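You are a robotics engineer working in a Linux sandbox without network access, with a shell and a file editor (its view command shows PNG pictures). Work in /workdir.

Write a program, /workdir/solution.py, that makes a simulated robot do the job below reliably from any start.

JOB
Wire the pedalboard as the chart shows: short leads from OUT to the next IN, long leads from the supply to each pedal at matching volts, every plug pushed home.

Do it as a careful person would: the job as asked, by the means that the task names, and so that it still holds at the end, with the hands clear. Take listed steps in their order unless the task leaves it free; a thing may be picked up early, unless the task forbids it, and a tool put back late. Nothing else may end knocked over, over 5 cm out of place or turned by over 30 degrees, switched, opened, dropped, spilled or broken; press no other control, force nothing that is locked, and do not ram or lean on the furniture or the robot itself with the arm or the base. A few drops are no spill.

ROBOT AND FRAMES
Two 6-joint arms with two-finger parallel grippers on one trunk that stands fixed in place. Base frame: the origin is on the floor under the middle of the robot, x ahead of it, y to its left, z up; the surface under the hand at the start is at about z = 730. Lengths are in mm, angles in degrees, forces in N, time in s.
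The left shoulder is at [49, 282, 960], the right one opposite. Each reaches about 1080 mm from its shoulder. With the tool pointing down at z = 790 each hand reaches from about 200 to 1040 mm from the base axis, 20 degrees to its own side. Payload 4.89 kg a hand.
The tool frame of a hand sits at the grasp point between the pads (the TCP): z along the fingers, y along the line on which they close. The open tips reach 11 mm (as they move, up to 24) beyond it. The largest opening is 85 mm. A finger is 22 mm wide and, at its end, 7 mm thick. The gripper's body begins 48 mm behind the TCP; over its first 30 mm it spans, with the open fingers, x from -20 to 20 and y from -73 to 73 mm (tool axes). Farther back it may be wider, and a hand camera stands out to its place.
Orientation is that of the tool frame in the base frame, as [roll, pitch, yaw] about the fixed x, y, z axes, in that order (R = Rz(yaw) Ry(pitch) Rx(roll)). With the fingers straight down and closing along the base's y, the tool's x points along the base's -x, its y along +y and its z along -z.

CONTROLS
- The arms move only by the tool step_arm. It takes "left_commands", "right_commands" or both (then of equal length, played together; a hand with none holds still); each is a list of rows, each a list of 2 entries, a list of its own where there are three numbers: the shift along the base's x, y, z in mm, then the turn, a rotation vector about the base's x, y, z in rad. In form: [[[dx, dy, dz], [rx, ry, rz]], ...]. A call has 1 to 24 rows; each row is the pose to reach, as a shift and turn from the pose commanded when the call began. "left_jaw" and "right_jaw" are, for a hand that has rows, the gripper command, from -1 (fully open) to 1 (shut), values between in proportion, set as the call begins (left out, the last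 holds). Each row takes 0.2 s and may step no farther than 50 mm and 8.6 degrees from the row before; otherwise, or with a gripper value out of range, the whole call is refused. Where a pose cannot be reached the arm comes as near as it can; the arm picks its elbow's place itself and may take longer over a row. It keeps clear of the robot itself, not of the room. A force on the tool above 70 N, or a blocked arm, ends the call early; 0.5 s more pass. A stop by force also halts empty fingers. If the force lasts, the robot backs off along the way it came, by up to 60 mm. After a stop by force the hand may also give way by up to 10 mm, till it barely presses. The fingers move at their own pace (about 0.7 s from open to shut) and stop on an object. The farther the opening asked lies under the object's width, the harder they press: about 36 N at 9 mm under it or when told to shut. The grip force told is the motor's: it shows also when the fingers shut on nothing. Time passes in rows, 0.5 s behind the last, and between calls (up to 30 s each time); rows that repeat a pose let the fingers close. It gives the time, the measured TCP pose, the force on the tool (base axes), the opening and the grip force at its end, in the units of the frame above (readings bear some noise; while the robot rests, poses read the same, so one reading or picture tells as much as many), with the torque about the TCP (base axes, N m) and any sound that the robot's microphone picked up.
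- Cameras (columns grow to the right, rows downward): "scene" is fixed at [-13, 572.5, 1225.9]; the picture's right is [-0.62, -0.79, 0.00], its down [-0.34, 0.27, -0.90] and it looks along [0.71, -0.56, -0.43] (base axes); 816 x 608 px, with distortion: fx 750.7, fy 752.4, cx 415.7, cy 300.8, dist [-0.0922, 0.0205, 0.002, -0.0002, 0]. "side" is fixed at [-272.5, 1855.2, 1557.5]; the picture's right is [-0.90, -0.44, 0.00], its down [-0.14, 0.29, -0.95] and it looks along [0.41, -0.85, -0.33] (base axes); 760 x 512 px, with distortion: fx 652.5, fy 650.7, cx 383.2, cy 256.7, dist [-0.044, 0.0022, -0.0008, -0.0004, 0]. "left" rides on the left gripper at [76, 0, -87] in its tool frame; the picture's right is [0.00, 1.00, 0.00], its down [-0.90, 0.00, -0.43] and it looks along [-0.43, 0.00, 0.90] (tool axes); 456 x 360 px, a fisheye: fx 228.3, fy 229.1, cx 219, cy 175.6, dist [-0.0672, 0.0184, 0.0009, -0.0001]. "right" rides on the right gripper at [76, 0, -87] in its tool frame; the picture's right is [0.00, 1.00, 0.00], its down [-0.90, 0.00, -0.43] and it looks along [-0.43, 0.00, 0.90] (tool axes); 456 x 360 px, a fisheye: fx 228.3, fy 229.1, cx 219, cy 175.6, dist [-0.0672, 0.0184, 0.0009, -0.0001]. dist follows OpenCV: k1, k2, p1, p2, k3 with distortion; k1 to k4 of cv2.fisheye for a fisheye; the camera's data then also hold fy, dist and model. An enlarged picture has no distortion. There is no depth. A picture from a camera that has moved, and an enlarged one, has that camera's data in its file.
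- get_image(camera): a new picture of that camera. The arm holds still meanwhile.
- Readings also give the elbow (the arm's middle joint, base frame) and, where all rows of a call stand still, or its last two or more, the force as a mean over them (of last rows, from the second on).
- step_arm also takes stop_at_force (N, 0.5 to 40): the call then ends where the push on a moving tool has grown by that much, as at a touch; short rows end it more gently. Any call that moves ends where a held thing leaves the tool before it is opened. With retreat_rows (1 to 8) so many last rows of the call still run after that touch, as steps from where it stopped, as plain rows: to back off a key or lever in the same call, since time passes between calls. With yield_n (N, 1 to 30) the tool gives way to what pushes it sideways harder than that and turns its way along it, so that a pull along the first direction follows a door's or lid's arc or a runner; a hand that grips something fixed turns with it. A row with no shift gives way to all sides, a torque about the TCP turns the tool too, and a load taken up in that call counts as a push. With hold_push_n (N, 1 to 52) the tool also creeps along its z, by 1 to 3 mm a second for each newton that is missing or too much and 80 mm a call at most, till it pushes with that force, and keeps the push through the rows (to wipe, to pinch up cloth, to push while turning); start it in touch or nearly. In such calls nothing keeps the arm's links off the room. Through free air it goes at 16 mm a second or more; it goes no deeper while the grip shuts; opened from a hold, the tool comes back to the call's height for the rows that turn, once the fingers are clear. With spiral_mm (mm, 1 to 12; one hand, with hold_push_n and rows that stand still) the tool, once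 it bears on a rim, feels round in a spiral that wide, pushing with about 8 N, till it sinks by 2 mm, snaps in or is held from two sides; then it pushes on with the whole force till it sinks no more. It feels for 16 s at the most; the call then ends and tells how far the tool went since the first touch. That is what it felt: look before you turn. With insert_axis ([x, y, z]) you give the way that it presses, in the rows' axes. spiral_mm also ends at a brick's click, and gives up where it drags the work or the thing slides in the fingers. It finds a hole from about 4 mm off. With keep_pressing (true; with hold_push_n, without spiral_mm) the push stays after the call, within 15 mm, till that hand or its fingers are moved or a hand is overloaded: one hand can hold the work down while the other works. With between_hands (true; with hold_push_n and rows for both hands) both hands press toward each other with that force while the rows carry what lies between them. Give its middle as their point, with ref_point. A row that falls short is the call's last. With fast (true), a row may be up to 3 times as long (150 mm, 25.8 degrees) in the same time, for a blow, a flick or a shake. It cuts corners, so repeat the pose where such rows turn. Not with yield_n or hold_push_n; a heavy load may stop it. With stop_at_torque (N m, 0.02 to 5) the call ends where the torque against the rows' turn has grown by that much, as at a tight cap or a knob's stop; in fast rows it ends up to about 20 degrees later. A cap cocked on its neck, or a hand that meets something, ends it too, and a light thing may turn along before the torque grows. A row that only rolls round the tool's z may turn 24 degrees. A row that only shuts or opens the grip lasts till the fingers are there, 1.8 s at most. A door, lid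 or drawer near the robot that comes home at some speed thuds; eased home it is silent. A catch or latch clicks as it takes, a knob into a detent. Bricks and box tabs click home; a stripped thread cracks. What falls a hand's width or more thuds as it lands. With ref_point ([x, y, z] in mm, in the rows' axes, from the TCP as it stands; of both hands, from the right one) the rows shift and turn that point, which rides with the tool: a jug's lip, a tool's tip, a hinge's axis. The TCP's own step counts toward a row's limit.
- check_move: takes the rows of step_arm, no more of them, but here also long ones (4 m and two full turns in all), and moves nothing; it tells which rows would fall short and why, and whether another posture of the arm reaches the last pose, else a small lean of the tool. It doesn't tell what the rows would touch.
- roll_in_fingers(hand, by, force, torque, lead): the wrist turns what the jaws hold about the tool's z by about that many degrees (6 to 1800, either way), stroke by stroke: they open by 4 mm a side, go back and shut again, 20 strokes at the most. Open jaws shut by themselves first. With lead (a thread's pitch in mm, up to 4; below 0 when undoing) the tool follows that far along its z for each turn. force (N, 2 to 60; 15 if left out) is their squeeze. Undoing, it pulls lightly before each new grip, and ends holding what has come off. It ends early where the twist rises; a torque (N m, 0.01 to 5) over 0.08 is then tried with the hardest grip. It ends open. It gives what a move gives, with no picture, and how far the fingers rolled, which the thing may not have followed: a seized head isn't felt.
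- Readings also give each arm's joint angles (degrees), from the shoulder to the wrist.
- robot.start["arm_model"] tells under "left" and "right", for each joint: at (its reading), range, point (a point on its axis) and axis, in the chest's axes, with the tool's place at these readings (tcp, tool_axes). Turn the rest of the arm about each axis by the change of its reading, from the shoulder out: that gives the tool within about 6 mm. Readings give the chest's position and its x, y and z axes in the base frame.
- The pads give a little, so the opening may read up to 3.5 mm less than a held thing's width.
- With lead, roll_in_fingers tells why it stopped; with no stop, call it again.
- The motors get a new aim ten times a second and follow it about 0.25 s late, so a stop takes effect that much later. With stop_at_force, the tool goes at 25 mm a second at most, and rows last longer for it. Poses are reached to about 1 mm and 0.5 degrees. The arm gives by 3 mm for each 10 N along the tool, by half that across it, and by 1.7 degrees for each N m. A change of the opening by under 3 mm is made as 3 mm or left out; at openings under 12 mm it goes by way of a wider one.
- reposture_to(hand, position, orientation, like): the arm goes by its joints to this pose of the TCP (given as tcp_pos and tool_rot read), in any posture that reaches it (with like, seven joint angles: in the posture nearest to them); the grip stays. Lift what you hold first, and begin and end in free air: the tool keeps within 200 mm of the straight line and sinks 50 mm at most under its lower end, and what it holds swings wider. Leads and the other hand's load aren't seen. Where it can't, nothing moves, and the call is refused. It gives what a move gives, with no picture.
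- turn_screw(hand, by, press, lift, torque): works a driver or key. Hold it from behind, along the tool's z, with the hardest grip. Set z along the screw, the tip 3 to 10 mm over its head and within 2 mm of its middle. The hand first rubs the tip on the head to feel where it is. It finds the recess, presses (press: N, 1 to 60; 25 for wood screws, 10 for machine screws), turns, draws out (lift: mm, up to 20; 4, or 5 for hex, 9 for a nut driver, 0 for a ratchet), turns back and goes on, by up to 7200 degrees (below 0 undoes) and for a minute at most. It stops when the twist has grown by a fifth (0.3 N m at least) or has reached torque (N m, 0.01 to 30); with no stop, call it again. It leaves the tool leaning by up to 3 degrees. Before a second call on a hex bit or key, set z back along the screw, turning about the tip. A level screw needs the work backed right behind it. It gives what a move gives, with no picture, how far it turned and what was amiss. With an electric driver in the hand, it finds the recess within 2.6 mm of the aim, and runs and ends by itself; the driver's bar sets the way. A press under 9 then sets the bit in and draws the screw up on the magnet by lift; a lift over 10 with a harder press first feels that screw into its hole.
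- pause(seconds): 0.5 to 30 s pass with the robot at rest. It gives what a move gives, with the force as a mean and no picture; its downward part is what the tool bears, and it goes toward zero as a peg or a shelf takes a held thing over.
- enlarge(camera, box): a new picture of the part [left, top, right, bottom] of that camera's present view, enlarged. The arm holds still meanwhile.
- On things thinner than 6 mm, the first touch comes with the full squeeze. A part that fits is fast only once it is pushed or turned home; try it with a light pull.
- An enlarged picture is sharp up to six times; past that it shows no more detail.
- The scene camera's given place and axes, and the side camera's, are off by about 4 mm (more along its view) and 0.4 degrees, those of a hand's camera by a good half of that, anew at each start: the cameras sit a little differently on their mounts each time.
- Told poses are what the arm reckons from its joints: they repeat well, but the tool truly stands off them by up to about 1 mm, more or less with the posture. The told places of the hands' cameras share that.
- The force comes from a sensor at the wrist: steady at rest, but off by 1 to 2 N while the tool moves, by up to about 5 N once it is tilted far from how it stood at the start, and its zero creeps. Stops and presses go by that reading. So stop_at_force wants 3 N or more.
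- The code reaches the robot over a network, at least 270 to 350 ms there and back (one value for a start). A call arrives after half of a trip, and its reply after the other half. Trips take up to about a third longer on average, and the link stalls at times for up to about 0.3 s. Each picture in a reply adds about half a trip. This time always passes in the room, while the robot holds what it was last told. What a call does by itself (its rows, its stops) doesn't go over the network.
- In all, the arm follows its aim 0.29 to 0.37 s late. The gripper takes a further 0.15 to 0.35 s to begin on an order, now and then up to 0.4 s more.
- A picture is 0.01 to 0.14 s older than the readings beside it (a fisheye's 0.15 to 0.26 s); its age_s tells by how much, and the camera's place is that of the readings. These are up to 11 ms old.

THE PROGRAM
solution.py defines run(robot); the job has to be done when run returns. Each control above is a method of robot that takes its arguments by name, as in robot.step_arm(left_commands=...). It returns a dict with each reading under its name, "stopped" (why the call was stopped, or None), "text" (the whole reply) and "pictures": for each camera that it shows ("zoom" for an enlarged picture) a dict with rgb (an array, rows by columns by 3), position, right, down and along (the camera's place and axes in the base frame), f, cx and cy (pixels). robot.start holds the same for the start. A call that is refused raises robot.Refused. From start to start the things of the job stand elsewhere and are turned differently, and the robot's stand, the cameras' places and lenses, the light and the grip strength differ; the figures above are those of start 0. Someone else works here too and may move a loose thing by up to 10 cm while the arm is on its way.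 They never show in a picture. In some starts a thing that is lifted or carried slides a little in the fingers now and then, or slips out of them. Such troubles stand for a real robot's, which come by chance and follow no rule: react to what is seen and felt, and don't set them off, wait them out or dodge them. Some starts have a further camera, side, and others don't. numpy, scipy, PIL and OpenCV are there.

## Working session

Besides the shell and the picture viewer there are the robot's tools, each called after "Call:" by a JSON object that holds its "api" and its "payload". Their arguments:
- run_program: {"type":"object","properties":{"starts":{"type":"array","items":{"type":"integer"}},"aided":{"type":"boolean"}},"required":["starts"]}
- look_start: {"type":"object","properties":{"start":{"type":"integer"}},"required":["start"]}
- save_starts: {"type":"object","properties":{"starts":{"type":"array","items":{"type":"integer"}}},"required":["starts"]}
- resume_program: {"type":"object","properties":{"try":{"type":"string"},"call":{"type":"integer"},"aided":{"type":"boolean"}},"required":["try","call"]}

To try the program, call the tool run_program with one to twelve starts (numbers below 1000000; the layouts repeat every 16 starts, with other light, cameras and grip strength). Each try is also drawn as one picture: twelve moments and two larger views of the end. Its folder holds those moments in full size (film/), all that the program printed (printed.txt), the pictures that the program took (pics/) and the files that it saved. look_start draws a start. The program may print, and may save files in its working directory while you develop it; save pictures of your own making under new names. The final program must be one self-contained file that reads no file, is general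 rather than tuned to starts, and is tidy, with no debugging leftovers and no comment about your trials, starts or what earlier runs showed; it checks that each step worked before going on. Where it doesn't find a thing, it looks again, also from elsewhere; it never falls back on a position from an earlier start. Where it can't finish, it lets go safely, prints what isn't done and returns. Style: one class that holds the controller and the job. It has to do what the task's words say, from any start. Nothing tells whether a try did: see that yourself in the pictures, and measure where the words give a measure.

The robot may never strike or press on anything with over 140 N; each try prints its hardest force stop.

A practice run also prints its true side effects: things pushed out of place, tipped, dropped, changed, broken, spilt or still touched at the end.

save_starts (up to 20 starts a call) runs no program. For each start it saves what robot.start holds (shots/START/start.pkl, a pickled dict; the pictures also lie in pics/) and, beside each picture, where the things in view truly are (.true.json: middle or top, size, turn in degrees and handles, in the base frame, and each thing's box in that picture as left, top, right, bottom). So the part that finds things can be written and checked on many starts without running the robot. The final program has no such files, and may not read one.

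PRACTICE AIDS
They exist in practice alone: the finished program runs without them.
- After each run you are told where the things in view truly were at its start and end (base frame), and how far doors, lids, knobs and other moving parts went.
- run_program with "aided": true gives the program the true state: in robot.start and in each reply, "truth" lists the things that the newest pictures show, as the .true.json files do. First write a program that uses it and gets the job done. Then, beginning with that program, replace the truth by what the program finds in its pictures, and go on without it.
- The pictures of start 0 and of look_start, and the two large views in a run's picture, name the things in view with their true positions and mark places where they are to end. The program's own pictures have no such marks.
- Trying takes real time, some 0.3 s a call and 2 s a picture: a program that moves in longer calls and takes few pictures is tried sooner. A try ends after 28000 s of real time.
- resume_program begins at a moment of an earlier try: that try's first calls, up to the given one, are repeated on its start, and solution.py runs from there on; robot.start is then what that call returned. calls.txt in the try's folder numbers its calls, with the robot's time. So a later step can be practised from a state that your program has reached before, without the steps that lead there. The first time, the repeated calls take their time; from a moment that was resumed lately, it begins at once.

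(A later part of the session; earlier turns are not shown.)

```bash
cd /workdir; ls; wc -l sol.py dev.py; sed -n 1,330p sol.py
```

```text
base.py
core.py
crop.py
dev.py
e1.py
e2.py
endv.py
exp.py
hl.py
lib.py
mkres.py
mont.py
off.py
ov.py
pics
runs
shots
show.py
sol.py
sol_v1.py
sol_v2.py
sol_v3.py
sol_v4.py
solution.py
start0
t1.py
t10.py
t11.py
t12.py
t13.py
t14.py
t15.py
t16.py
t17.py
t18.py
t19.py
t2.py
t20.py
t21.py
t22.py
t23.py
t3.py
t4.py
t5.py
t6.py
t7.py
t8.py
t9.py
top.py
v
vis.py
 1046 sol.py
   72 dev.py
 1118 total
"""Wire a pedalboard with two arms, guided by the cameras on the hands.

Lengths are in mm, angles in degrees and forces in N, in the robot's base frame.
A hand's state is (x, y, z, yaw, pitch): fingers down, its camera behind them,
looking along yaw. The sockets face the robot, so plugs go in along +x.
"""
from types import SimpleNamespace

import cv2
import numpy as np
from scipy.ndimage import gaussian_filter, gaussian_filter1d, map_coordinates
from scipy.optimize import least_squares
from scipy.spatial.transform import Rotation

SIDE = {"left": 1.0, "right": -1.0}
OTHER = {"left": "right", "right": "left"}

# The gripper. OUTLINE rows: height over the tips, half width beyond the pad, half depth.
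OPEN = 85.0
TIPS = 24.2
TIPS_OPEN = 11.0
OUTLINE = [(0, 6.5, 11), (6, 14.5, 11), (20, 14.5, 11), (40, 14.5, 13), (47, 30, 15),
           (57, 36, 15), (76, 46, 20)]
# Points on a finger's silhouette in its own camera, from the middle of the pad's lower edge.
FINGER = np.array([(10.2, 2.5, -2.5), (11, 6.45, -6.2), (11, 6.45, -9.2), (-11, 0, -8.2),
                   (-11, 0, -20), (-11, 0, -32), (-11, 1.5, -37.5), (0, 0, 0)])

# The leads: a square body with a pin before it and a tapered sleeve behind it.
PATCH = SimpleNamespace(body=28.0, width=14.0, pin=30.0, pin_radius=3.15, cable=170.0, cable_radius=2.4, push=40.0)
POWER = SimpleNamespace(body=24.0, width=12.0, pin=10.0, pin_radius=2.5, cable=450.0, cable_radius=2.0, push=24.0)
SLEEVE = 10.0
LEADS = {"red": PATCH, "purple": PATCH, "black": POWER, "white": POWER, "yellow": POWER}
GRIP_BEHIND_FRONT = 18.0
# Where a held plug is searched for edges, ahead of the TCP.
ALONG = np.arange(-45.0, 75.0, 0.1)

# The board: each unit's place to the left of the middle pedal, and its sockets from there.
UNITS = {
    "DRIVE": (120.0, {"IN": 31.0, "12 V": 0.0, "OUT": -31.0}),
    "CHORUS": (0.0, {"IN": 31.0, "9 V": 0.0, "OUT": -31.0}),
    "DELAY": (-120.0, {"IN": 31.0, "18 V": 0.0, "OUT": -31.0}),
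    "POWER": (-254.0, {"9 V": 36.0, "12 V": 0.0, "18 V": -36.0}),
}
SOCKET_HEIGHT = 41.0
SOCKET_RECESS = 0.6
PEDAL_HEIGHT = 59.0
# Solid parts as (front, back, right, left, height), from the sockets' face and the middle pedal.
SOLIDS = [(-2, 135, -331, 192, 22), (0, 120, -316, 166, PEDAL_HEIGHT), (30, 120, -166, 166, 77)]

# The chart.
SHORT_RUNS = [(("DRIVE", "OUT"), ("CHORUS", "IN")), (("CHORUS", "OUT"), ("DELAY", "IN"))]
LONG_RUNS = [(("POWER", "9 V"), ("CHORUS", "9 V")), (("POWER", "12 V"), ("DRIVE", "12 V")),
             (("POWER", "18 V"), ("DELAY", "18 V"))]

# The map of the table at 1 mm a cell: its corner from the board, and its size.
MAP_CORNER = np.array([-430.0, -600.0])
MAP_SIZE = (550, 1150)

HOVER = 118.0
CARRY = 88.0
ATTEMPTS = 8
ROUNDS = 3
HOME = 0.7
JAMMED = 4.0
PINCH = 15.0
# How far before the sockets there is open table, and up to what length a cable steers its plug.
OPEN_TABLE = 180.0
STIFF = 75.0
# Where a pin feels for its socket, one after the other: upward and leftward of the best guess.
PROBES = [(0, 0), (0, 0), (2, 0), (-2, 0), (0, 1.5), (0, -1.5), (4, 0), (-4, 0)]


class PedalboardWiring:
    """Finds the board and the leads, and plugs the leads in one end at a time."""

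    def __init__(self, robot):
        self.robot = robot
        self.reply = robot.start
        self.table = 730.0
        self.board = None
        self.touch = {}
        self.units = {hand: {} for hand in SIDE}
        self.seated = {}
        self.snapped = False
        self.missed = []
        self.layers = {colour: np.zeros(MAP_SIZE, np.float32) for colour in LEADS}
        self.slant = np.zeros((*MAP_SIZE, 2), np.float32)
        self.quality = np.zeros(MAP_SIZE, np.float32)
        self.mount = {}
        for hand in SIDE:
            place, axes = self.pose(hand)
            picture = robot.start["pictures"][hand]
            view = np.array([picture[name] for name in ("right", "down", "along")])
            self.mount[hand] = ((picture["position"] - place) @ axes, view @ axes)

    # ------------------------------------------------------------------ geometry

    @staticmethod
    def turn(yaw, pitch=0.0):
        """Rotation that faces along yaw; a positive pitch dips the front."""
        return Rotation.from_euler("yz", [pitch, yaw], degrees=True).as_matrix()

    @staticmethod
    def wrap(angle):
        return (angle + 180.0) % 360.0 - 180.0

    @staticmethod
    def ramp(value, low, high):
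        return np.clip((value - low) / (high - low), 0.0, 1.0)

    @staticmethod
    def grid(origin, first, second, shape):
        """Points of a plane: origin + i * first + j * second."""
        i, j = np.indices(shape)[..., None]
        return np.asarray(origin, float) + i * np.asarray(first) + j * np.asarray(second)

    def socket_place(self, socket, hand=None):
        """A socket's mouth, as the given hand measured it if it did."""
        unit, name = socket
        offset, sockets = UNITS[unit]
        seen = self.units.get(hand) or {unit: self.board + [0.0, offset]}
        x, y = np.mean([place[0] for place in seen.values()]), seen[unit][1] + sockets[name]
        return np.array([x, y, self.touch.get(hand, self.table) + SOCKET_HEIGHT])

    def solids(self):
        """Boxes (front, back, right, left, height) of the board and of the seated plugs."""
        face, middle = self.board
        boxes = [np.add(box, [face, face, middle, middle, 0]) for box in SOLIDS]
        for socket, colour in self.seated.items():
            kind, (x, y, _) = LEADS[colour], self.socket_place(socket)
            half = kind.width / 2
            boxes.append(np.array([x - kind.body - SLEEVE, x, y - half, y + half, SOCKET_HEIGHT + half]))
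        return boxes

    def hanging(self, but):
        """Boxes round the cables that hang from the seated plugs, but for one lead's."""
        face, spans = self.board[0], {}
        for socket, colour in self.seated.items():
            if colour != but:
                spans.setdefault(colour if LEADS[colour] is PATCH else socket, []).append(self.socket_place(socket)[1])
        return [(face - (105.0 if len(span) > 1 else 75.0), face, min(span) - 6.0, max(span) + 6.0, SOCKET_HEIGHT)
                for span in spans.values()]

    def has_room(self, colour, place, yaw, gap, tips=0.0):
        """Whether the gripper fits at a lead, with its tips that high over the table."""
        steps = np.linspace(-1, 1, 9)
        points = np.array([(depth * a, (gap / 2 + width) * b, height + tips)
                           for height, width, depth in OUTLINE for a in (-1, 0, 1) for b in steps])
        x, y, z = (points @ self.turn(yaw).T + [*place, 0.0]).T
        margin = 2.5
        return not any(((x > front - margin) & (x < back + margin) & (y > right - margin)
                        & (y < left + margin) & (z < height + margin)).any()
                       for front, back, right, left, height in self.solids() + self.hanging(colour))

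    def anchor(self, colour):
        """Where a lead's cable leaves its seated plug, or None while both ends are loose."""
        for socket, seated in self.seated.items():
            if seated == colour:
                return self.socket_place(socket)[:2] - [LEADS[colour].body + SLEEVE, 0.0]
        return None

    def within_tether(self, colour, place, behind=0.0):
        """The nearest place to which a loose plug, or its cable that far behind it, goes without pulling."""
        place, anchor = np.asarray(place, float), self.anchor(colour)
        if anchor is None:
            return place
        distance = np.linalg.norm(place - anchor)
        return anchor + (place - anchor) * np.clip((LEADS[colour].cable - 5.0 - behind) / distance, 0.0, 1.0)

    # -------------------------------------------------------------------- motion

    def pose(self, hand):
        axes = Rotation.from_euler("xyz", self.reply[hand + "_tool_rot"], degrees=True)
        return np.array(self.reply[hand + "_tcp_pos"]), axes.as_matrix()

    def state(self, hand):
        place, axes = self.pose(hand)
        yaw, pitch = np.degrees([np.arctan2(-axes[0, 1], axes[1, 1]), np.arcsin(axes[2, 0])])
        return np.array([*place, yaw, pitch])

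    def gap(self, hand):
        return self.reply[hand + "_finger_gap"]

    def track(self, hand, path, step, swing):
        """States from the present one through a path, at most step and swing apart."""
        states = [self.state(hand)]
        for goal in path:
            goal = np.r_[goal, 0.0, 0.0][:5]
            change = goal - states[-1]
            count = max(np.linalg.norm(change[:3]) / step, np.linalg.norm(change[3:]) / swing, 1)
            states.extend(np.linspace(states[-1], goal, int(np.ceil(count)) + 1)[1:])
        return states[1:]

    def rows(self, hand, states):
        place, axes = self.pose(hand)
        turns = [self.turn(*state[3:]) @ np.diag([-1.0, 1.0, -1.0]) @ axes.T for state in states]
        return [[(state[:3] - place).tolist(), Rotation.from_matrix(turn).as_rotvec().tolist()]
                for state, turn in zip(states, turns)]

    def move(self, paths, gap=None, step=45.0, rest=1, **options):
        """Take each hand along its path. False if the move was stopped on the way."""
        tracks = {hand: self.track(hand, path, step, 7.5) for hand, path in paths.items()}
        length = max(map(len, tracks.values()))
        for first in range(0, length, 20):
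            rows = list(range(first, min(first + 20, length)))
            rows += rows[-1:] * rest
            for hand, track in tracks.items():
                options[hand + "_commands"] = self.rows(hand, [track[min(i, len(track) - 1)] for i in rows])
                if gap is not None:
                    options[hand + "_jaw"] = 1.0 - 2.0 * gap / OPEN
            self.step(options)
            if self.reply["stopped"]:
                return False
        return True

    def stay(self, hand, rows, gap=None, **options):
        """Hold a hand's pose for some rows, to work its fingers or to press."""
        options[hand + "_commands"] = [[[0.0] * 3] * 2] * rows
        if gap is not None:
            options[hand + "_jaw"] = 1.0 - 2.0 * gap / OPEN
        self.step(options)

    def step(self, options):
        self.reply = self.robot.step_arm(**options)
        self.snapped |= "snap" in str(self.reply.get("heard"))

    def reaches(self, hand, path):
        self.make_way(hand)
        states = self.track(hand, path, 600.0, 80.0)
        reply = self.robot.check_move(**{hand + "_commands": self.rows(hand, states)})
        return not any("fall short" in name for name in reply)

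    def lifted(self, hand, height):
        """The present state, raised to at least that height over the table."""
        state = self.state(hand)
        state[2] = max(state[2], self.table + height)
        return state

    def parked(self, hand):
        return (380.0, 380.0 * SIDE[hand], self.table + 270.0)

    def make_way(self, hand):
        """Take the other hand aside."""
        other = OTHER[hand]
        if np.linalg.norm(self.state(other)[:3] - self.parked(other)) > 10.0:
            self.move({other: [self.lifted(other, HOVER), self.parked(other)]})

    def send(self, hand, state, gap=OPEN):
        """Bring an empty hand to a state over the work; whether it got there."""
        self.make_way(hand)
        self.move({hand: [self.lifted(hand, HOVER), state]}, gap)
        return np.linalg.norm(self.state(hand)[:3] - state[:3]) < 5.0

    # ------------------------------------------------------------------ pictures

    def look(self, hand, point=None, half=0):
        """A picture from a hand: the whole view, or enlarged round a point."""
        place, axes = self.pose(hand)
        position, view = self.mount[hand]
        camera = {"position": place + axes @ position, "view": view @ axes.T}
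        if point is None:
            return {**self.robot.get_image(camera=hand)["pictures"][hand], **camera}
        whole = {**self.robot.start["pictures"][hand], **camera}
        size = np.array(whole["rgb"].shape[1::-1])
        u, v = np.clip(self.project(whole, point), half, size - half).astype(int).tolist()
        reply = self.robot.enlarge(camera=hand, box=[u - half, v - half, u + half, v + half])
        return {**reply["pictures"]["zoom"], **camera}

    @staticmethod
    def project(picture, points):
        x, y, z = np.moveaxis((points - picture["position"]) @ picture["view"].T, -1, 0)
        if picture.get("model") == "fisheye":
            radius = np.hypot(x, y) + 1e-9
            angle = np.arctan2(radius, z)
            scale = angle * np.polyval([*picture["dist"][::-1], 1.0], angle ** 2) / radius
        else:
            scale = 1.0 / np.maximum(z, 1e-3)
        return np.stack([picture["cx"] + picture["f"] * x * scale,
                         picture["cy"] + picture.get("fy", picture["f"]) * y * scale], -1)

    def sample(self, picture, points, blur=0.6):
        """The colours at a grid of points, and which of them lie in the picture."""
        pixels = self.project(picture, points).astype(np.float32)
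        seen = ((pixels > 1) & (pixels < np.array(picture["rgb"].shape[1::-1]) - 2)).all(-1)
        image = cv2.GaussianBlur(picture["rgb"].astype(np.float32), (0, 0), blur)
        return cv2.remap(image, pixels, None, cv2.INTER_LINEAR, borderMode=cv2.BORDER_REPLICATE), seen

    @staticmethod
    def tint(colours, background):
        """Redness, blueness and brightness against a background, whatever the light."""
        red, green, blue = np.moveaxis(np.log((colours + 4.0) / (background + 4.0)), -1, 0)
        return red - green, blue - green, green

    # --------------------------------------------------------------- calibration

    def calibrate_cameras(self):
        """Fit each camera's mount to the outline of its own fingers over the table."""
        views = {hand: [] for hand in SIDE}
        for gap, tips, aims in ((OPEN, TIPS_OPEN, (-46.0, 46.0)), (20.0, TIPS, (0.0,))):
            self.move({hand: [(400.0, 230.0 * side, self.table + 130.0, 0.0, 15.0)]
                       for hand, side in SIDE.items()}, gap, rest=4)
            for hand in SIDE:
                place, axes = self.pose(hand)
                finger = FINGER + [0.0, self.gap(hand) / 2, tips]
                both = np.r_[finger, finger * [1, -1, 1]]
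                for aim in aims:
                    picture = self.look(hand, place + axes @ [0.0, aim, tips - 17.0], 50)
                    views[hand].append((picture, both[both[:, 1] * aim >= 0]))
        return all([self.fit_mount(hand, views[hand]) for hand in SIDE])

    def fit_mount(self, hand, views):
        position, view = self.mount[hand]
        fields = []
        for picture, _ in views:
            red = gaussian_filter(picture["rgb"][..., 0].astype(float), 1.0)
            dark = (red < 0.68 * np.percentile(red, 70)).astype(np.uint8)
            signed = (cv2.distanceTransform(1 - dark, cv2.DIST_L2, 5)
                      - cv2.distanceTransform(dark, cv2.DIST_L2, 5) + dark - 0.5)
            fields.append(gaussian_filter(signed.astype(float), 1.0) * 120.0 / picture["f"])

        def mount(change):
            return position + change[:3], view @ Rotation.from_rotvec(change[3:], degrees=True).as_matrix()

        def misfit(change):
            camera = dict(zip(("position", "view"), mount(change)))
            errors = [map_coordinates(field, self.project({**picture, **camera}, points).T[::-1],
                                      order=1, mode="nearest")
                      for (picture, points), field in zip(views, fields)]
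            return np.r_[np.concatenate(errors) / 0.15, change[:3] / 3.0, change[3:] / 0.25]
```

```bash
cd /workdir; sed -n 330,690p sol.py
```

```text
        rough = least_squares(misfit, np.zeros(6), loss="soft_l1", f_scale=5.0)
        fit = least_squares(misfit, rough.x, loss="cauchy")
        self.mount[hand] = mount(fit.x)
        return np.percentile(np.abs(fit.fun[:-6]), 75) < 1.5

    def find_board(self):
        """Find the row of the orange, the blue and the green pedal."""
        for x, spread, pitch in ((520.0, 230.0, -18.0), (600.0, 180.0, -25.0), (440.0, 300.0, -10.0)):
            self.move({hand: [self.lifted(hand, 250.0), (x, spread * side, self.table + 290.0, 0.0, pitch)]
                       for hand, side in SIDE.items()}, OPEN)
            points = self.grid([480.0, -400.0, self.table + PEDAL_HEIGHT], [2, 0, 0], [0, 2, 0], (280, 450))
            score = np.mean([self.match_pedals(self.look(hand), points) for hand in SIDE], 0)
            if score.max() > 0.3:
                self.board = points[np.unravel_index(score.argmax(), score.shape)][:2]
                return True
        return False

    def match_pedals(self, picture, points):
        """For each point, how well the pedals' tops fit with the middle one's front there."""
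        colours, seen = self.sample(picture, points)
        red, blue, _ = self.tint(colours, np.median(picture["rgb"][20:110, 130:330], (0, 1)))
        tops = {"DRIVE": self.ramp(red, 0.15, 0.3) * self.ramp(blue, -0.1, -0.3),
                "CHORUS": self.ramp(red, -0.2, -0.4) * self.ramp(blue, 0.35, 0.55),
                "DELAY": self.ramp(red, -0.3, -0.5) * self.ramp(blue, 0.25, 0.05)}

        def share(mask, front, back, right, left):
            kernel = np.zeros((141, 181), np.float32)
            kernel[70 + front // 2:70 + back // 2, 90 + right // 2:91 + left // 2] = 1
            return cv2.filter2D(mask, -1, kernel / kernel.sum(), borderType=cv2.BORDER_CONSTANT)

        score = 0.0
        for unit, top in tops.items():
            y, top = int(UNITS[unit][0]), (top * seen).astype(np.float32)
            far_edge = np.where(points[..., 1] + y > picture["position"][1],
                                share(top, 40, 118, y + 36, y + 44) - share(top, 40, 118, y + 46, y + 56),
                                share(top, 40, 118, y - 44, y - 36) - share(top, 40, 118, y - 56, y - 46))
            back_edge = share(top, 108, 118, y - 44, y + 44) - share(top, 118, 128, y - 44, y + 44)
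            score += (2 * share(top, 0, 118, y - 44, y + 44) + far_edge + back_edge) / 12
        return score

    def feel_table(self, hand):
        """Touch a bare spot of the table to learn its height as this hand reckons it."""
        spots = [self.board + [x, y * SIDE[hand] - 60.0] for x in (-260, -300, -340) for y in (120, 200, 280)]
        for spot in sorted(spots, key=self.crowding)[:3]:
            self.send(hand, np.array([*spot, self.table + HOVER]), 20.0)
            self.move({hand: [(*spot, self.table + TIPS + 16.0)]})
            touched = not self.move({hand: [(*spot, self.table + TIPS - 12.0)]}, step=2.5, stop_at_force=4)
            height = self.state(hand)[2] - TIPS
            self.move({hand: [self.lifted(hand, HOVER)]})
            if touched and abs(height - self.table) < 8.0:
                self.touch[hand] = height
                return True
        return False

    def measure_sockets(self, hand):
        """Look closely at every unit that this hand reaches, from where it will plug in."""
        for unit in sorted(set(UNITS) - set(self.units[hand]), key=lambda unit: -SIDE[hand] * UNITS[unit][0]):
            mouth = np.array([*(self.board + [0.0, UNITS[unit][0]]), self.touch[hand] + SOCKET_HEIGHT])
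            for back, height in ((55.0, 82.0), (75.0, 95.0), (40.0, 100.0)):
                state = np.array([mouth[0] - back, mouth[1], self.table + height])
                if not self.reaches(hand, [state]) or not self.send(hand, state):
                    break
                picture = self.look(hand, mouth, 70)
                matches = (self.match_sockets(picture, unit, mouth + [ahead, 0.0, 0.0]) for ahead in (0, 12, -12, 24))
                found = next((match for match in matches if match is not None), None)
                if found is not None:
                    self.units[hand][unit] = found
                    self.board = found - [0.0, UNITS[unit][0]]
                    break

    def match_sockets(self, picture, unit, mouth):
        """The middle of a unit's row of sockets, from the outer two; None if they don't show."""
        cell, eye = 0.25, picture["position"]
        half = max(UNITS[unit][1].values())
        radius = np.hypot(*(np.indices((65, 65)) - 32)) * cell
        if unit == "POWER":
            pattern, window = (radius > 5.8) + 0.5 * np.exp(-((radius - 3.2) / 0.5) ** 2), radius < 7.8
        else:
            pattern, window = radius > 4.1, radius < 6.2
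        pattern = gaussian_filter(pattern.astype(np.float32), 1.0)
        for reach in (12.0, 3.0):
            places, scores = [], []
            for side in (half, -half):
                size = int(2 * reach / cell) + 65
                points = self.grid(mouth + [0.0, side - reach - 8.0, -reach - 8.0],
                                   [0, cell, 0], [0, 0, cell], (size, size))
                image = self.sample(picture, points)[0].mean(-1)
                match = cv2.matchTemplate(image, pattern, cv2.TM_CCOEFF_NORMED, mask=window.astype(np.float32))
                match = gaussian_filter(np.nan_to_num(match, posinf=0.0, neginf=0.0), 1.0)
                i, j = np.unravel_index(match.argmax(), match.shape)
                ray = points[i + 32, j + 32] - eye
                places.append(eye + ray * (mouth[2] - eye[2]) / ray[2])
                scores.append(match.max())
            mouth = np.mean(places, 0)
        if min(scores) < 0.5 or np.linalg.norm(places[0] - places[1] - [0.0, 2 * half, 0.0]) > 2.5:
            return None
        return mouth[:2] - [SOCKET_RECESS, 0.0]

    # ----------------------------------------------------------- finding the leads

    def cell(self, place):
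        return np.asarray(place) - self.board - MAP_CORNER

    def read_map(self, layer, places):
        return map_coordinates(layer, np.moveaxis(self.cell(places), -1, 0), order=1)

    def middle(self, colour):
        """The middle of what the map shows of a lead."""
        cells = np.argwhere(self.layers[colour] > 0.5)
        return self.board + MAP_CORNER + (cells.mean(0) if len(cells) else 0.0)

    def crowding(self, place, but=None):
        """How much of the table round a place is covered by leads."""
        square = self.grid(place - 36.0, [2, 0], [0, 2], (37, 37))
        return sum(self.read_map(layer, square).mean() for colour, layer in self.layers.items() if colour != but)

    def in_clear_sight(self, picture, points):
        """Which points neither the open gripper nor a solid hides from the camera."""
        eye = picture["position"]
        x, y, z = np.moveaxis((points - eye) @ picture["view"].T, -1, 0)
        clear = (np.hypot(x, y) < 1.35 * z) & ((y < 0.1 * z) | ((np.abs(x) < 0.26 * z) & (y < 0.5 * z)))
        for front, back, right, left, height in self.solids():
            low = 0.0 if back > self.board[0] + 50.0 else SOCKET_HEIGHT - 8.0
            for level in np.linspace(low, height, 6):
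                part = (eye[2] - self.table - level) / (eye[2] - points[0, 0, 2])
                x, y = (eye[i] + (points[..., i] - eye[i]) * part for i in (0, 1))
                clear &= (x < front - 1) | (x > back + 1) | (y < right - 2) | (y > left + 2)
        return clear

    def lead_layers(self, colours, clear):
        """For each lead, how surely each cell shows it, judged against the table round it."""
        filled = np.where(clear[..., None], colours, np.median(colours[clear], 0))
        red, blue, light = self.tint(colours, cv2.medianBlur(filled.astype(np.uint8), 61).astype(np.float32))
        layers = {"red": self.ramp(red, 0.15, 0.4) * self.ramp(blue, 0.6, 0.45),
                  "purple": self.ramp(blue, 0.36, 0.55) * self.ramp(red, -0.1, 0.0) * self.ramp(red - blue, 0.0, -0.2),
                  "yellow": self.ramp(blue, -0.14, -0.34) * self.ramp(red, 0.3, 0.15)}
        plain = 1.0 - np.max(list(layers.values()), 0)
        grey = self.ramp(blue - red, 0.1, 0.24) * self.ramp(red, 0.05, -0.02)
        layers["white"] = plain * grey * self.ramp(light, -0.1, 0.05)
        layers["black"] = plain * np.maximum(grey * self.ramp(light, -0.15, -0.35), self.ramp(light, -0.75, -1.05))
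        return {colour: (layer * clear).astype(np.float32) for colour, layer in layers.items()}

    def scan(self, picture, centre, reach):
        """Enter a picture into the map round a centre, wherever it gives the steeper view."""
        low = np.clip(self.cell(centre) - reach, 0, np.subtract(MAP_SIZE, 1)).astype(int)
        high = np.clip(self.cell(centre) + reach, low + 1, MAP_SIZE).astype(int)
        part = np.s_[low[0]:high[0], low[1]:high[1]]
        points = self.grid([*(self.board + MAP_CORNER + low), self.table + 6.5],
                           [1, 0, 0], [0, 1, 0], tuple(high - low))
        drop = picture["position"][2] - self.table
        colours, seen = self.sample(picture, points, max(0.4, 0.35 * picture["f"] / drop))
        clear = seen & self.in_clear_sight(picture, points)
        if clear.sum() < 2000:
            return
        slant = (points - picture["position"])[..., :2] / drop
        quality = 1.0 / (1.0 + np.linalg.norm(slant, axis=-1))
        better = clear & (quality > self.quality[part])
        self.quality[part][better] = quality[better]
        self.slant[part][better] = slant[better]
        for colour, layer in self.lead_layers(colours, clear).items():
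            self.layers[colour][part][better] = layer[better]

    def loose_plugs(self, colour):
        """A lead's plugs on the map, the best fit first: tried where it is thicker than a cable."""
        layer = np.pad(self.layers[colour], 48)
        thick = cv2.GaussianBlur(self.layers[colour], (0, 0), 4.5)
        fits = []
        while len(fits) < 8 and thick.max() > 0.45:
            i, j = np.unravel_index(thick.argmax(), MAP_SIZE)
            cv2.circle(thick, (int(j), int(i)), 16, 0, -1)
            window, slant = layer[i:i + 97, j:j + 97], self.slant[i, j]

            def fit(heading):
                match = cv2.matchTemplate(window, self.plug_pattern(LEADS[colour], heading, slant), cv2.TM_CCORR)
                return match.max(), heading, np.unravel_index(match.argmax(), match.shape)

            heading = max(map(fit, range(-180, 180, 10)))[1]
            score, heading, shift = max(map(fit, range(heading - 8, heading + 9, 2)))
            fits.append(SimpleNamespace(colour=colour, heading=self.wrap(heading), score=score,
                                        place=self.board + MAP_CORNER + [i - 10, j - 10] + shift))
        plugs = []
        for plug in sorted(fits, key=lambda plug: -plug.score):
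            if plug.score > 0.6 and all(np.linalg.norm(plug.place - other.place) > 34.0 for other in plugs):
                plugs.append(plug)
        return plugs

    def plug_pattern(self, kind, heading, slant):
        """Weights that sum to about one over a lying plug, seen at a slant, and its cable."""
        axes, fine = self.turn(heading)[:2, :2], 8

        def draw(back, front, half, height=0.0):
            corners = np.array([(s, t) for s in (back, front) for t in (-half, half)]) @ axes.T
            corners = np.r_[corners + slant * height / 2, corners - slant * height / 2]
            hull = cv2.convexHull(np.round((corners[:, ::-1] + 38) * fine).astype(np.int32))
            return cv2.fillConvexPoly(np.zeros((77, 77), np.uint8), hull, 255, cv2.LINE_AA, 3) / 255.0

        end, half = kind.body / 2, kind.width / 2
        body = draw(-end + 0.7, end - 0.7, half - 0.7, kind.width - 2)
        tail = draw(-end - 20, -end, 1.0) * (1 - body)
        rim = draw(-end - 3.5, end + 3.5, half + 3.5, kind.width - 2) * (1 - body)
        rim *= 1 - draw(-end - 20, 0, 4.5)
        beyond = draw(end + 11, end + 21, 2.0)
        parts = ((0.8, body), (0.3, tail), (-0.6, rim), (-0.2, beyond))
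        return sum(weight * part / part.sum() for weight, part in parts).astype(np.float32)

    def survey(self, viewpoint=0):
        """Map the table with both hands: afresh from the first viewpoint, adding from the others."""
        back, spread, height = ((80.0, 220.0, 270.0), (30.0, 340.0, 220.0), (200.0, 160.0, 220.0))[viewpoint]
        face, middle = self.board
        self.move({hand: [self.lifted(hand, HOVER), (face - back, middle - 50.0 + spread * side, self.table + height)]
                   for hand, side in SIDE.items()}, OPEN)
        if viewpoint == 0:
            for layer in (self.quality, *self.layers.values()):
                layer.fill(0.0)
        for hand in SIDE:
            place = self.state(hand)[:2]
            for towards in (-1.0, 1.0):
                aim = np.array([place[0], place[1] + 0.5 * height * towards, self.table])
                self.scan(self.look(hand, aim, 80), place + [-70.0, 170.0 * towards], np.array([300, 220]))

    def find_end(self, colour, side):
        """The lead's loose plug that lies farthest to a side; looks from elsewhere if one is missing."""
        count = 2 - list(self.seated.values()).count(colour)
        for viewpoint in range(3):
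            self.survey(viewpoint)
            plugs = self.loose_plugs(colour)[:count]
            if len(plugs) == count and plugs[-1].score > 0.75:
                break
        return max(plugs, key=lambda plug: side * plug.place[1], default=None)

    def look_closely(self, hand, plug):
        """The plug as it lies now, seen from just above it; None if it is gone."""
        for _ in range(3):
            self.send(hand, self.grip_state(plug, self.table + HOVER))
            self.quality.fill(0.0)
            self.scan(self.look(hand, np.array([*plug.place, self.table]), 70), plug.place, 130)
            expected = plug
            plug = min(self.loose_plugs(plug.colour), default=None,
                       key=lambda seen: np.linalg.norm(seen.place - expected.place))
            distance = np.inf if plug is None else np.linalg.norm(plug.place - expected.place)
            if distance > 110.0:
                return None
            if distance < 12.0 and abs(self.wrap(plug.heading - expected.heading)) < 15.0:
                return plug
        return None

    # ------------------------------------------------------------- taking a plug

    def grip_state(self, plug, z):
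        ahead = self.turn(plug.heading)[:2, 0] * (LEADS[plug.colour].body / 2 - GRIP_BEHIND_FRONT)
        return np.array([*(plug.place + ahead), z, np.clip(plug.heading, -177.0, 177.0), 0.0])

    def cover(self, plug, inner, outer, colours):
        """The most that some leads cover of any cut through the strips at the grip, on either side."""
        forward, left = self.turn(plug.heading)[:2, :2].T
        origin = self.grip_state(plug, 0.0)[:2] - 12.0 * forward
        strips = [self.grid(origin + side * inner * left, forward, side * left, (25, int(outer - inner) + 1))
                  for side in (-1, 1)]
        covered = sum(self.read_map(self.layers[colour], np.array(strips)) for colour in colours)
        return gaussian_filter(covered, (0.0, 1.0, 1.0)).max()

    def covered(self, plug):
        """Whether another lead runs over a plug."""
        kind, (forward, left) = LEADS[plug.colour], self.turn(plug.heading)[:2, :2].T
        back = kind.body / 2 + 5.0
        top = self.grid(plug.place - back * forward - 2.0 * left, forward, left, (int(kind.body) + 4, 5))
        others = sum(self.read_map(layer, top) for colour, layer in self.layers.items() if colour != plug.colour)
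        return gaussian_filter1d(others.mean(1), 1.0).max() > 0.55

    def lies_free(self, plug, side):
        """Whether the fingers fit round a plug, with no cable over it and no wrong turn in its own."""
        grip, gap = self.grip_state(plug, 0.0)[:2], LEADS[plug.colour].width + 9.0
        return (self.has_room(plug.colour, grip, plug.heading, gap) and not self.covered(plug)
                and side * plug.heading > -110.0)

    def grasp(self, hand, plug):
        """Take a lying plug by its body; gives the height of its axis over the TCP, or None."""
        kind = LEADS[plug.colour]
        half, floor = kind.width / 2, self.touch[hand] + TIPS
        others = [colour for colour in LEADS if colour != plug.colour]
        crowded = max(self.cover(plug, half + 2.0, half + 12.0, others),
                      self.cover(plug, half + 5.0, half + 12.0, [plug.colour])) > 0.6
        clearance = 5.2 if crowded else 1.3
        self.move({hand: [self.grip_state(plug, floor + 65.0)]}, kind.width + 9.0, rest=4)
        if not self.move({hand: [self.grip_state(plug, floor + clearance)]}, step=5.0, stop_at_force=4):
            self.move({hand: [self.state(hand) + [0.0, 0.0, 0.8, 0.0, 0.0]]})
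        clearance = self.state(hand)[2] - floor
        if clearance < 8.5:
            self.stay(hand, 5, 0.0)
            on_edge = self.gap(hand) > kind.width + 1.5
            if self.holds(hand, kind) and not (on_edge and crowded):
                return (self.gap(hand) / 2 if on_edge else half) + (1.5 if clearance > 4.0 else 0.0) - clearance - TIPS
        self.let_go(hand, kind.width + 9.0)
        return None

    def holds(self, hand, kind):
        """Whether the fingers are on a plug's body, by its faces or by its edges."""
        return kind.width - 1.5 < self.gap(hand) < 1.45 * kind.width and self.reply[hand + "_gripper_force"] > 5.0

    def let_go(self, hand, gap):
        self.stay(hand, 5, gap)
        self.move({hand: [self.lifted(hand, HOVER)]})

    def put_down(self, hand, gap):
        """Lower what a hand holds on to the table, and leave it there."""
        x, y, _, yaw, _ = self.state(hand)
        self.move({hand: [(x, y, self.touch[hand] + TIPS + 3.0, yaw)]}, step=5.0, stop_at_force=5)
        self.let_go(hand, gap)

    def lay_down(self, hand, kind):
        """Put a held plug on the table, clear of the board."""
        x, y, z, yaw, _ = self.state(hand)
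        self.move({hand: [(min(x, self.board[0] - 140.0), y, z, yaw)]}, step=5.0, stop_at_force=8)
        self.put_down(hand, kind.width + 9.0)

    def cable_spots(self, colour, wanted):
        """Places on a lead's cable with its direction there, the best first: near a place, far from other leads."""
        line = cv2.GaussianBlur(self.layers[colour], (0, 0), 1.5)
        bulk = cv2.dilate(cv2.GaussianBlur(self.layers[colour], (0, 0), 4.5), np.ones((25, 25)))
        cable = (line > 0.45) & (bulk < 0.72) & (line > cv2.dilate(line, np.ones((5, 5))) - 0.05)
        dx, dy = np.gradient(line)
        sin, cos = (cv2.GaussianBlur(part, (0, 0), 5.0)[cable] for part in (-2 * dx * dy, dy * dy - dx * dx))
        places = np.argwhere(cable) + self.board + MAP_CORNER
        headings = np.degrees(np.arctan2(sin, cos)) / 2
        cost = np.linalg.norm(places - wanted, axis=1) + 120.0 * sum(np.linalg.norm(places - missed, axis=1) < 30.0
                                                                     for missed in self.missed)
        foreign = sum(self.layers.values()) - self.layers[colour]
        for blur, level, room in ((1.5, 0.45, 18.0), (4.5, 0.7, 30.0)):
            free = (cv2.GaussianBlur(foreign, (0, 0), blur) < level).astype(np.uint8)
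            cost += 12.0 * np.maximum(0.0, room - cv2.distanceTransform(free, cv2.DIST_L2, 3)[cable])
        return [(places[i], headings[i]) for i in np.argsort(cost) if np.hypot(sin[i], cos[i]) > 0.003]

    def pinch_spot(self, colour, wanted, within=np.inf):
        """The best spot of a cable where the fingers fit round it, or None."""
        return next((spot for spot in self.cable_spots(colour, wanted)
                     if np.linalg.norm(spot[0] - wanted) < within and self.has_room(colour, *spot, PINCH)), None)

    def pinch(self, hand, colour, place, yaw):
        """Look at a spot of a cable from close by and take hold of it; whether it is in the fingers."""
        if not self.send(hand, np.array([*place, self.table + HOVER, yaw])):
            return False
        self.quality.fill(0.0)
        self.scan(self.look(hand, np.array([*place, self.table]), 70), place, 130)
        spot = self.pinch_spot(colour, place, 35.0)
        if spot is None:
            return False
        place, yaw, floor = spot[0], yaw + self.wrap(2.0 * (spot[1] - yaw)) / 2.0, self.touch[hand] + TIPS
        self.move({hand: [(*place, floor + 65.0, yaw)]}, PINCH, rest=4)
        if not self.move({hand: [(*place, floor + 0.7, yaw)]}, step=5.0, stop_at_force=4):
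            self.move({hand: [self.state(hand) + [0.0, 0.0, 0.6, 0.0, 0.0]]})
        self.stay(hand, 6, 0.0)
        if 0.8 < self.gap(hand) < 7.0:
            return True
        self.let_go(hand, PINCH)
        return False

    def plan_pull(self, colour, place, end, swing, goal):
        """Where to take a spot of a cable so that the lead's end comes to lie in the open, near a goal."""
        lever = np.linalg.norm(end - place)
```

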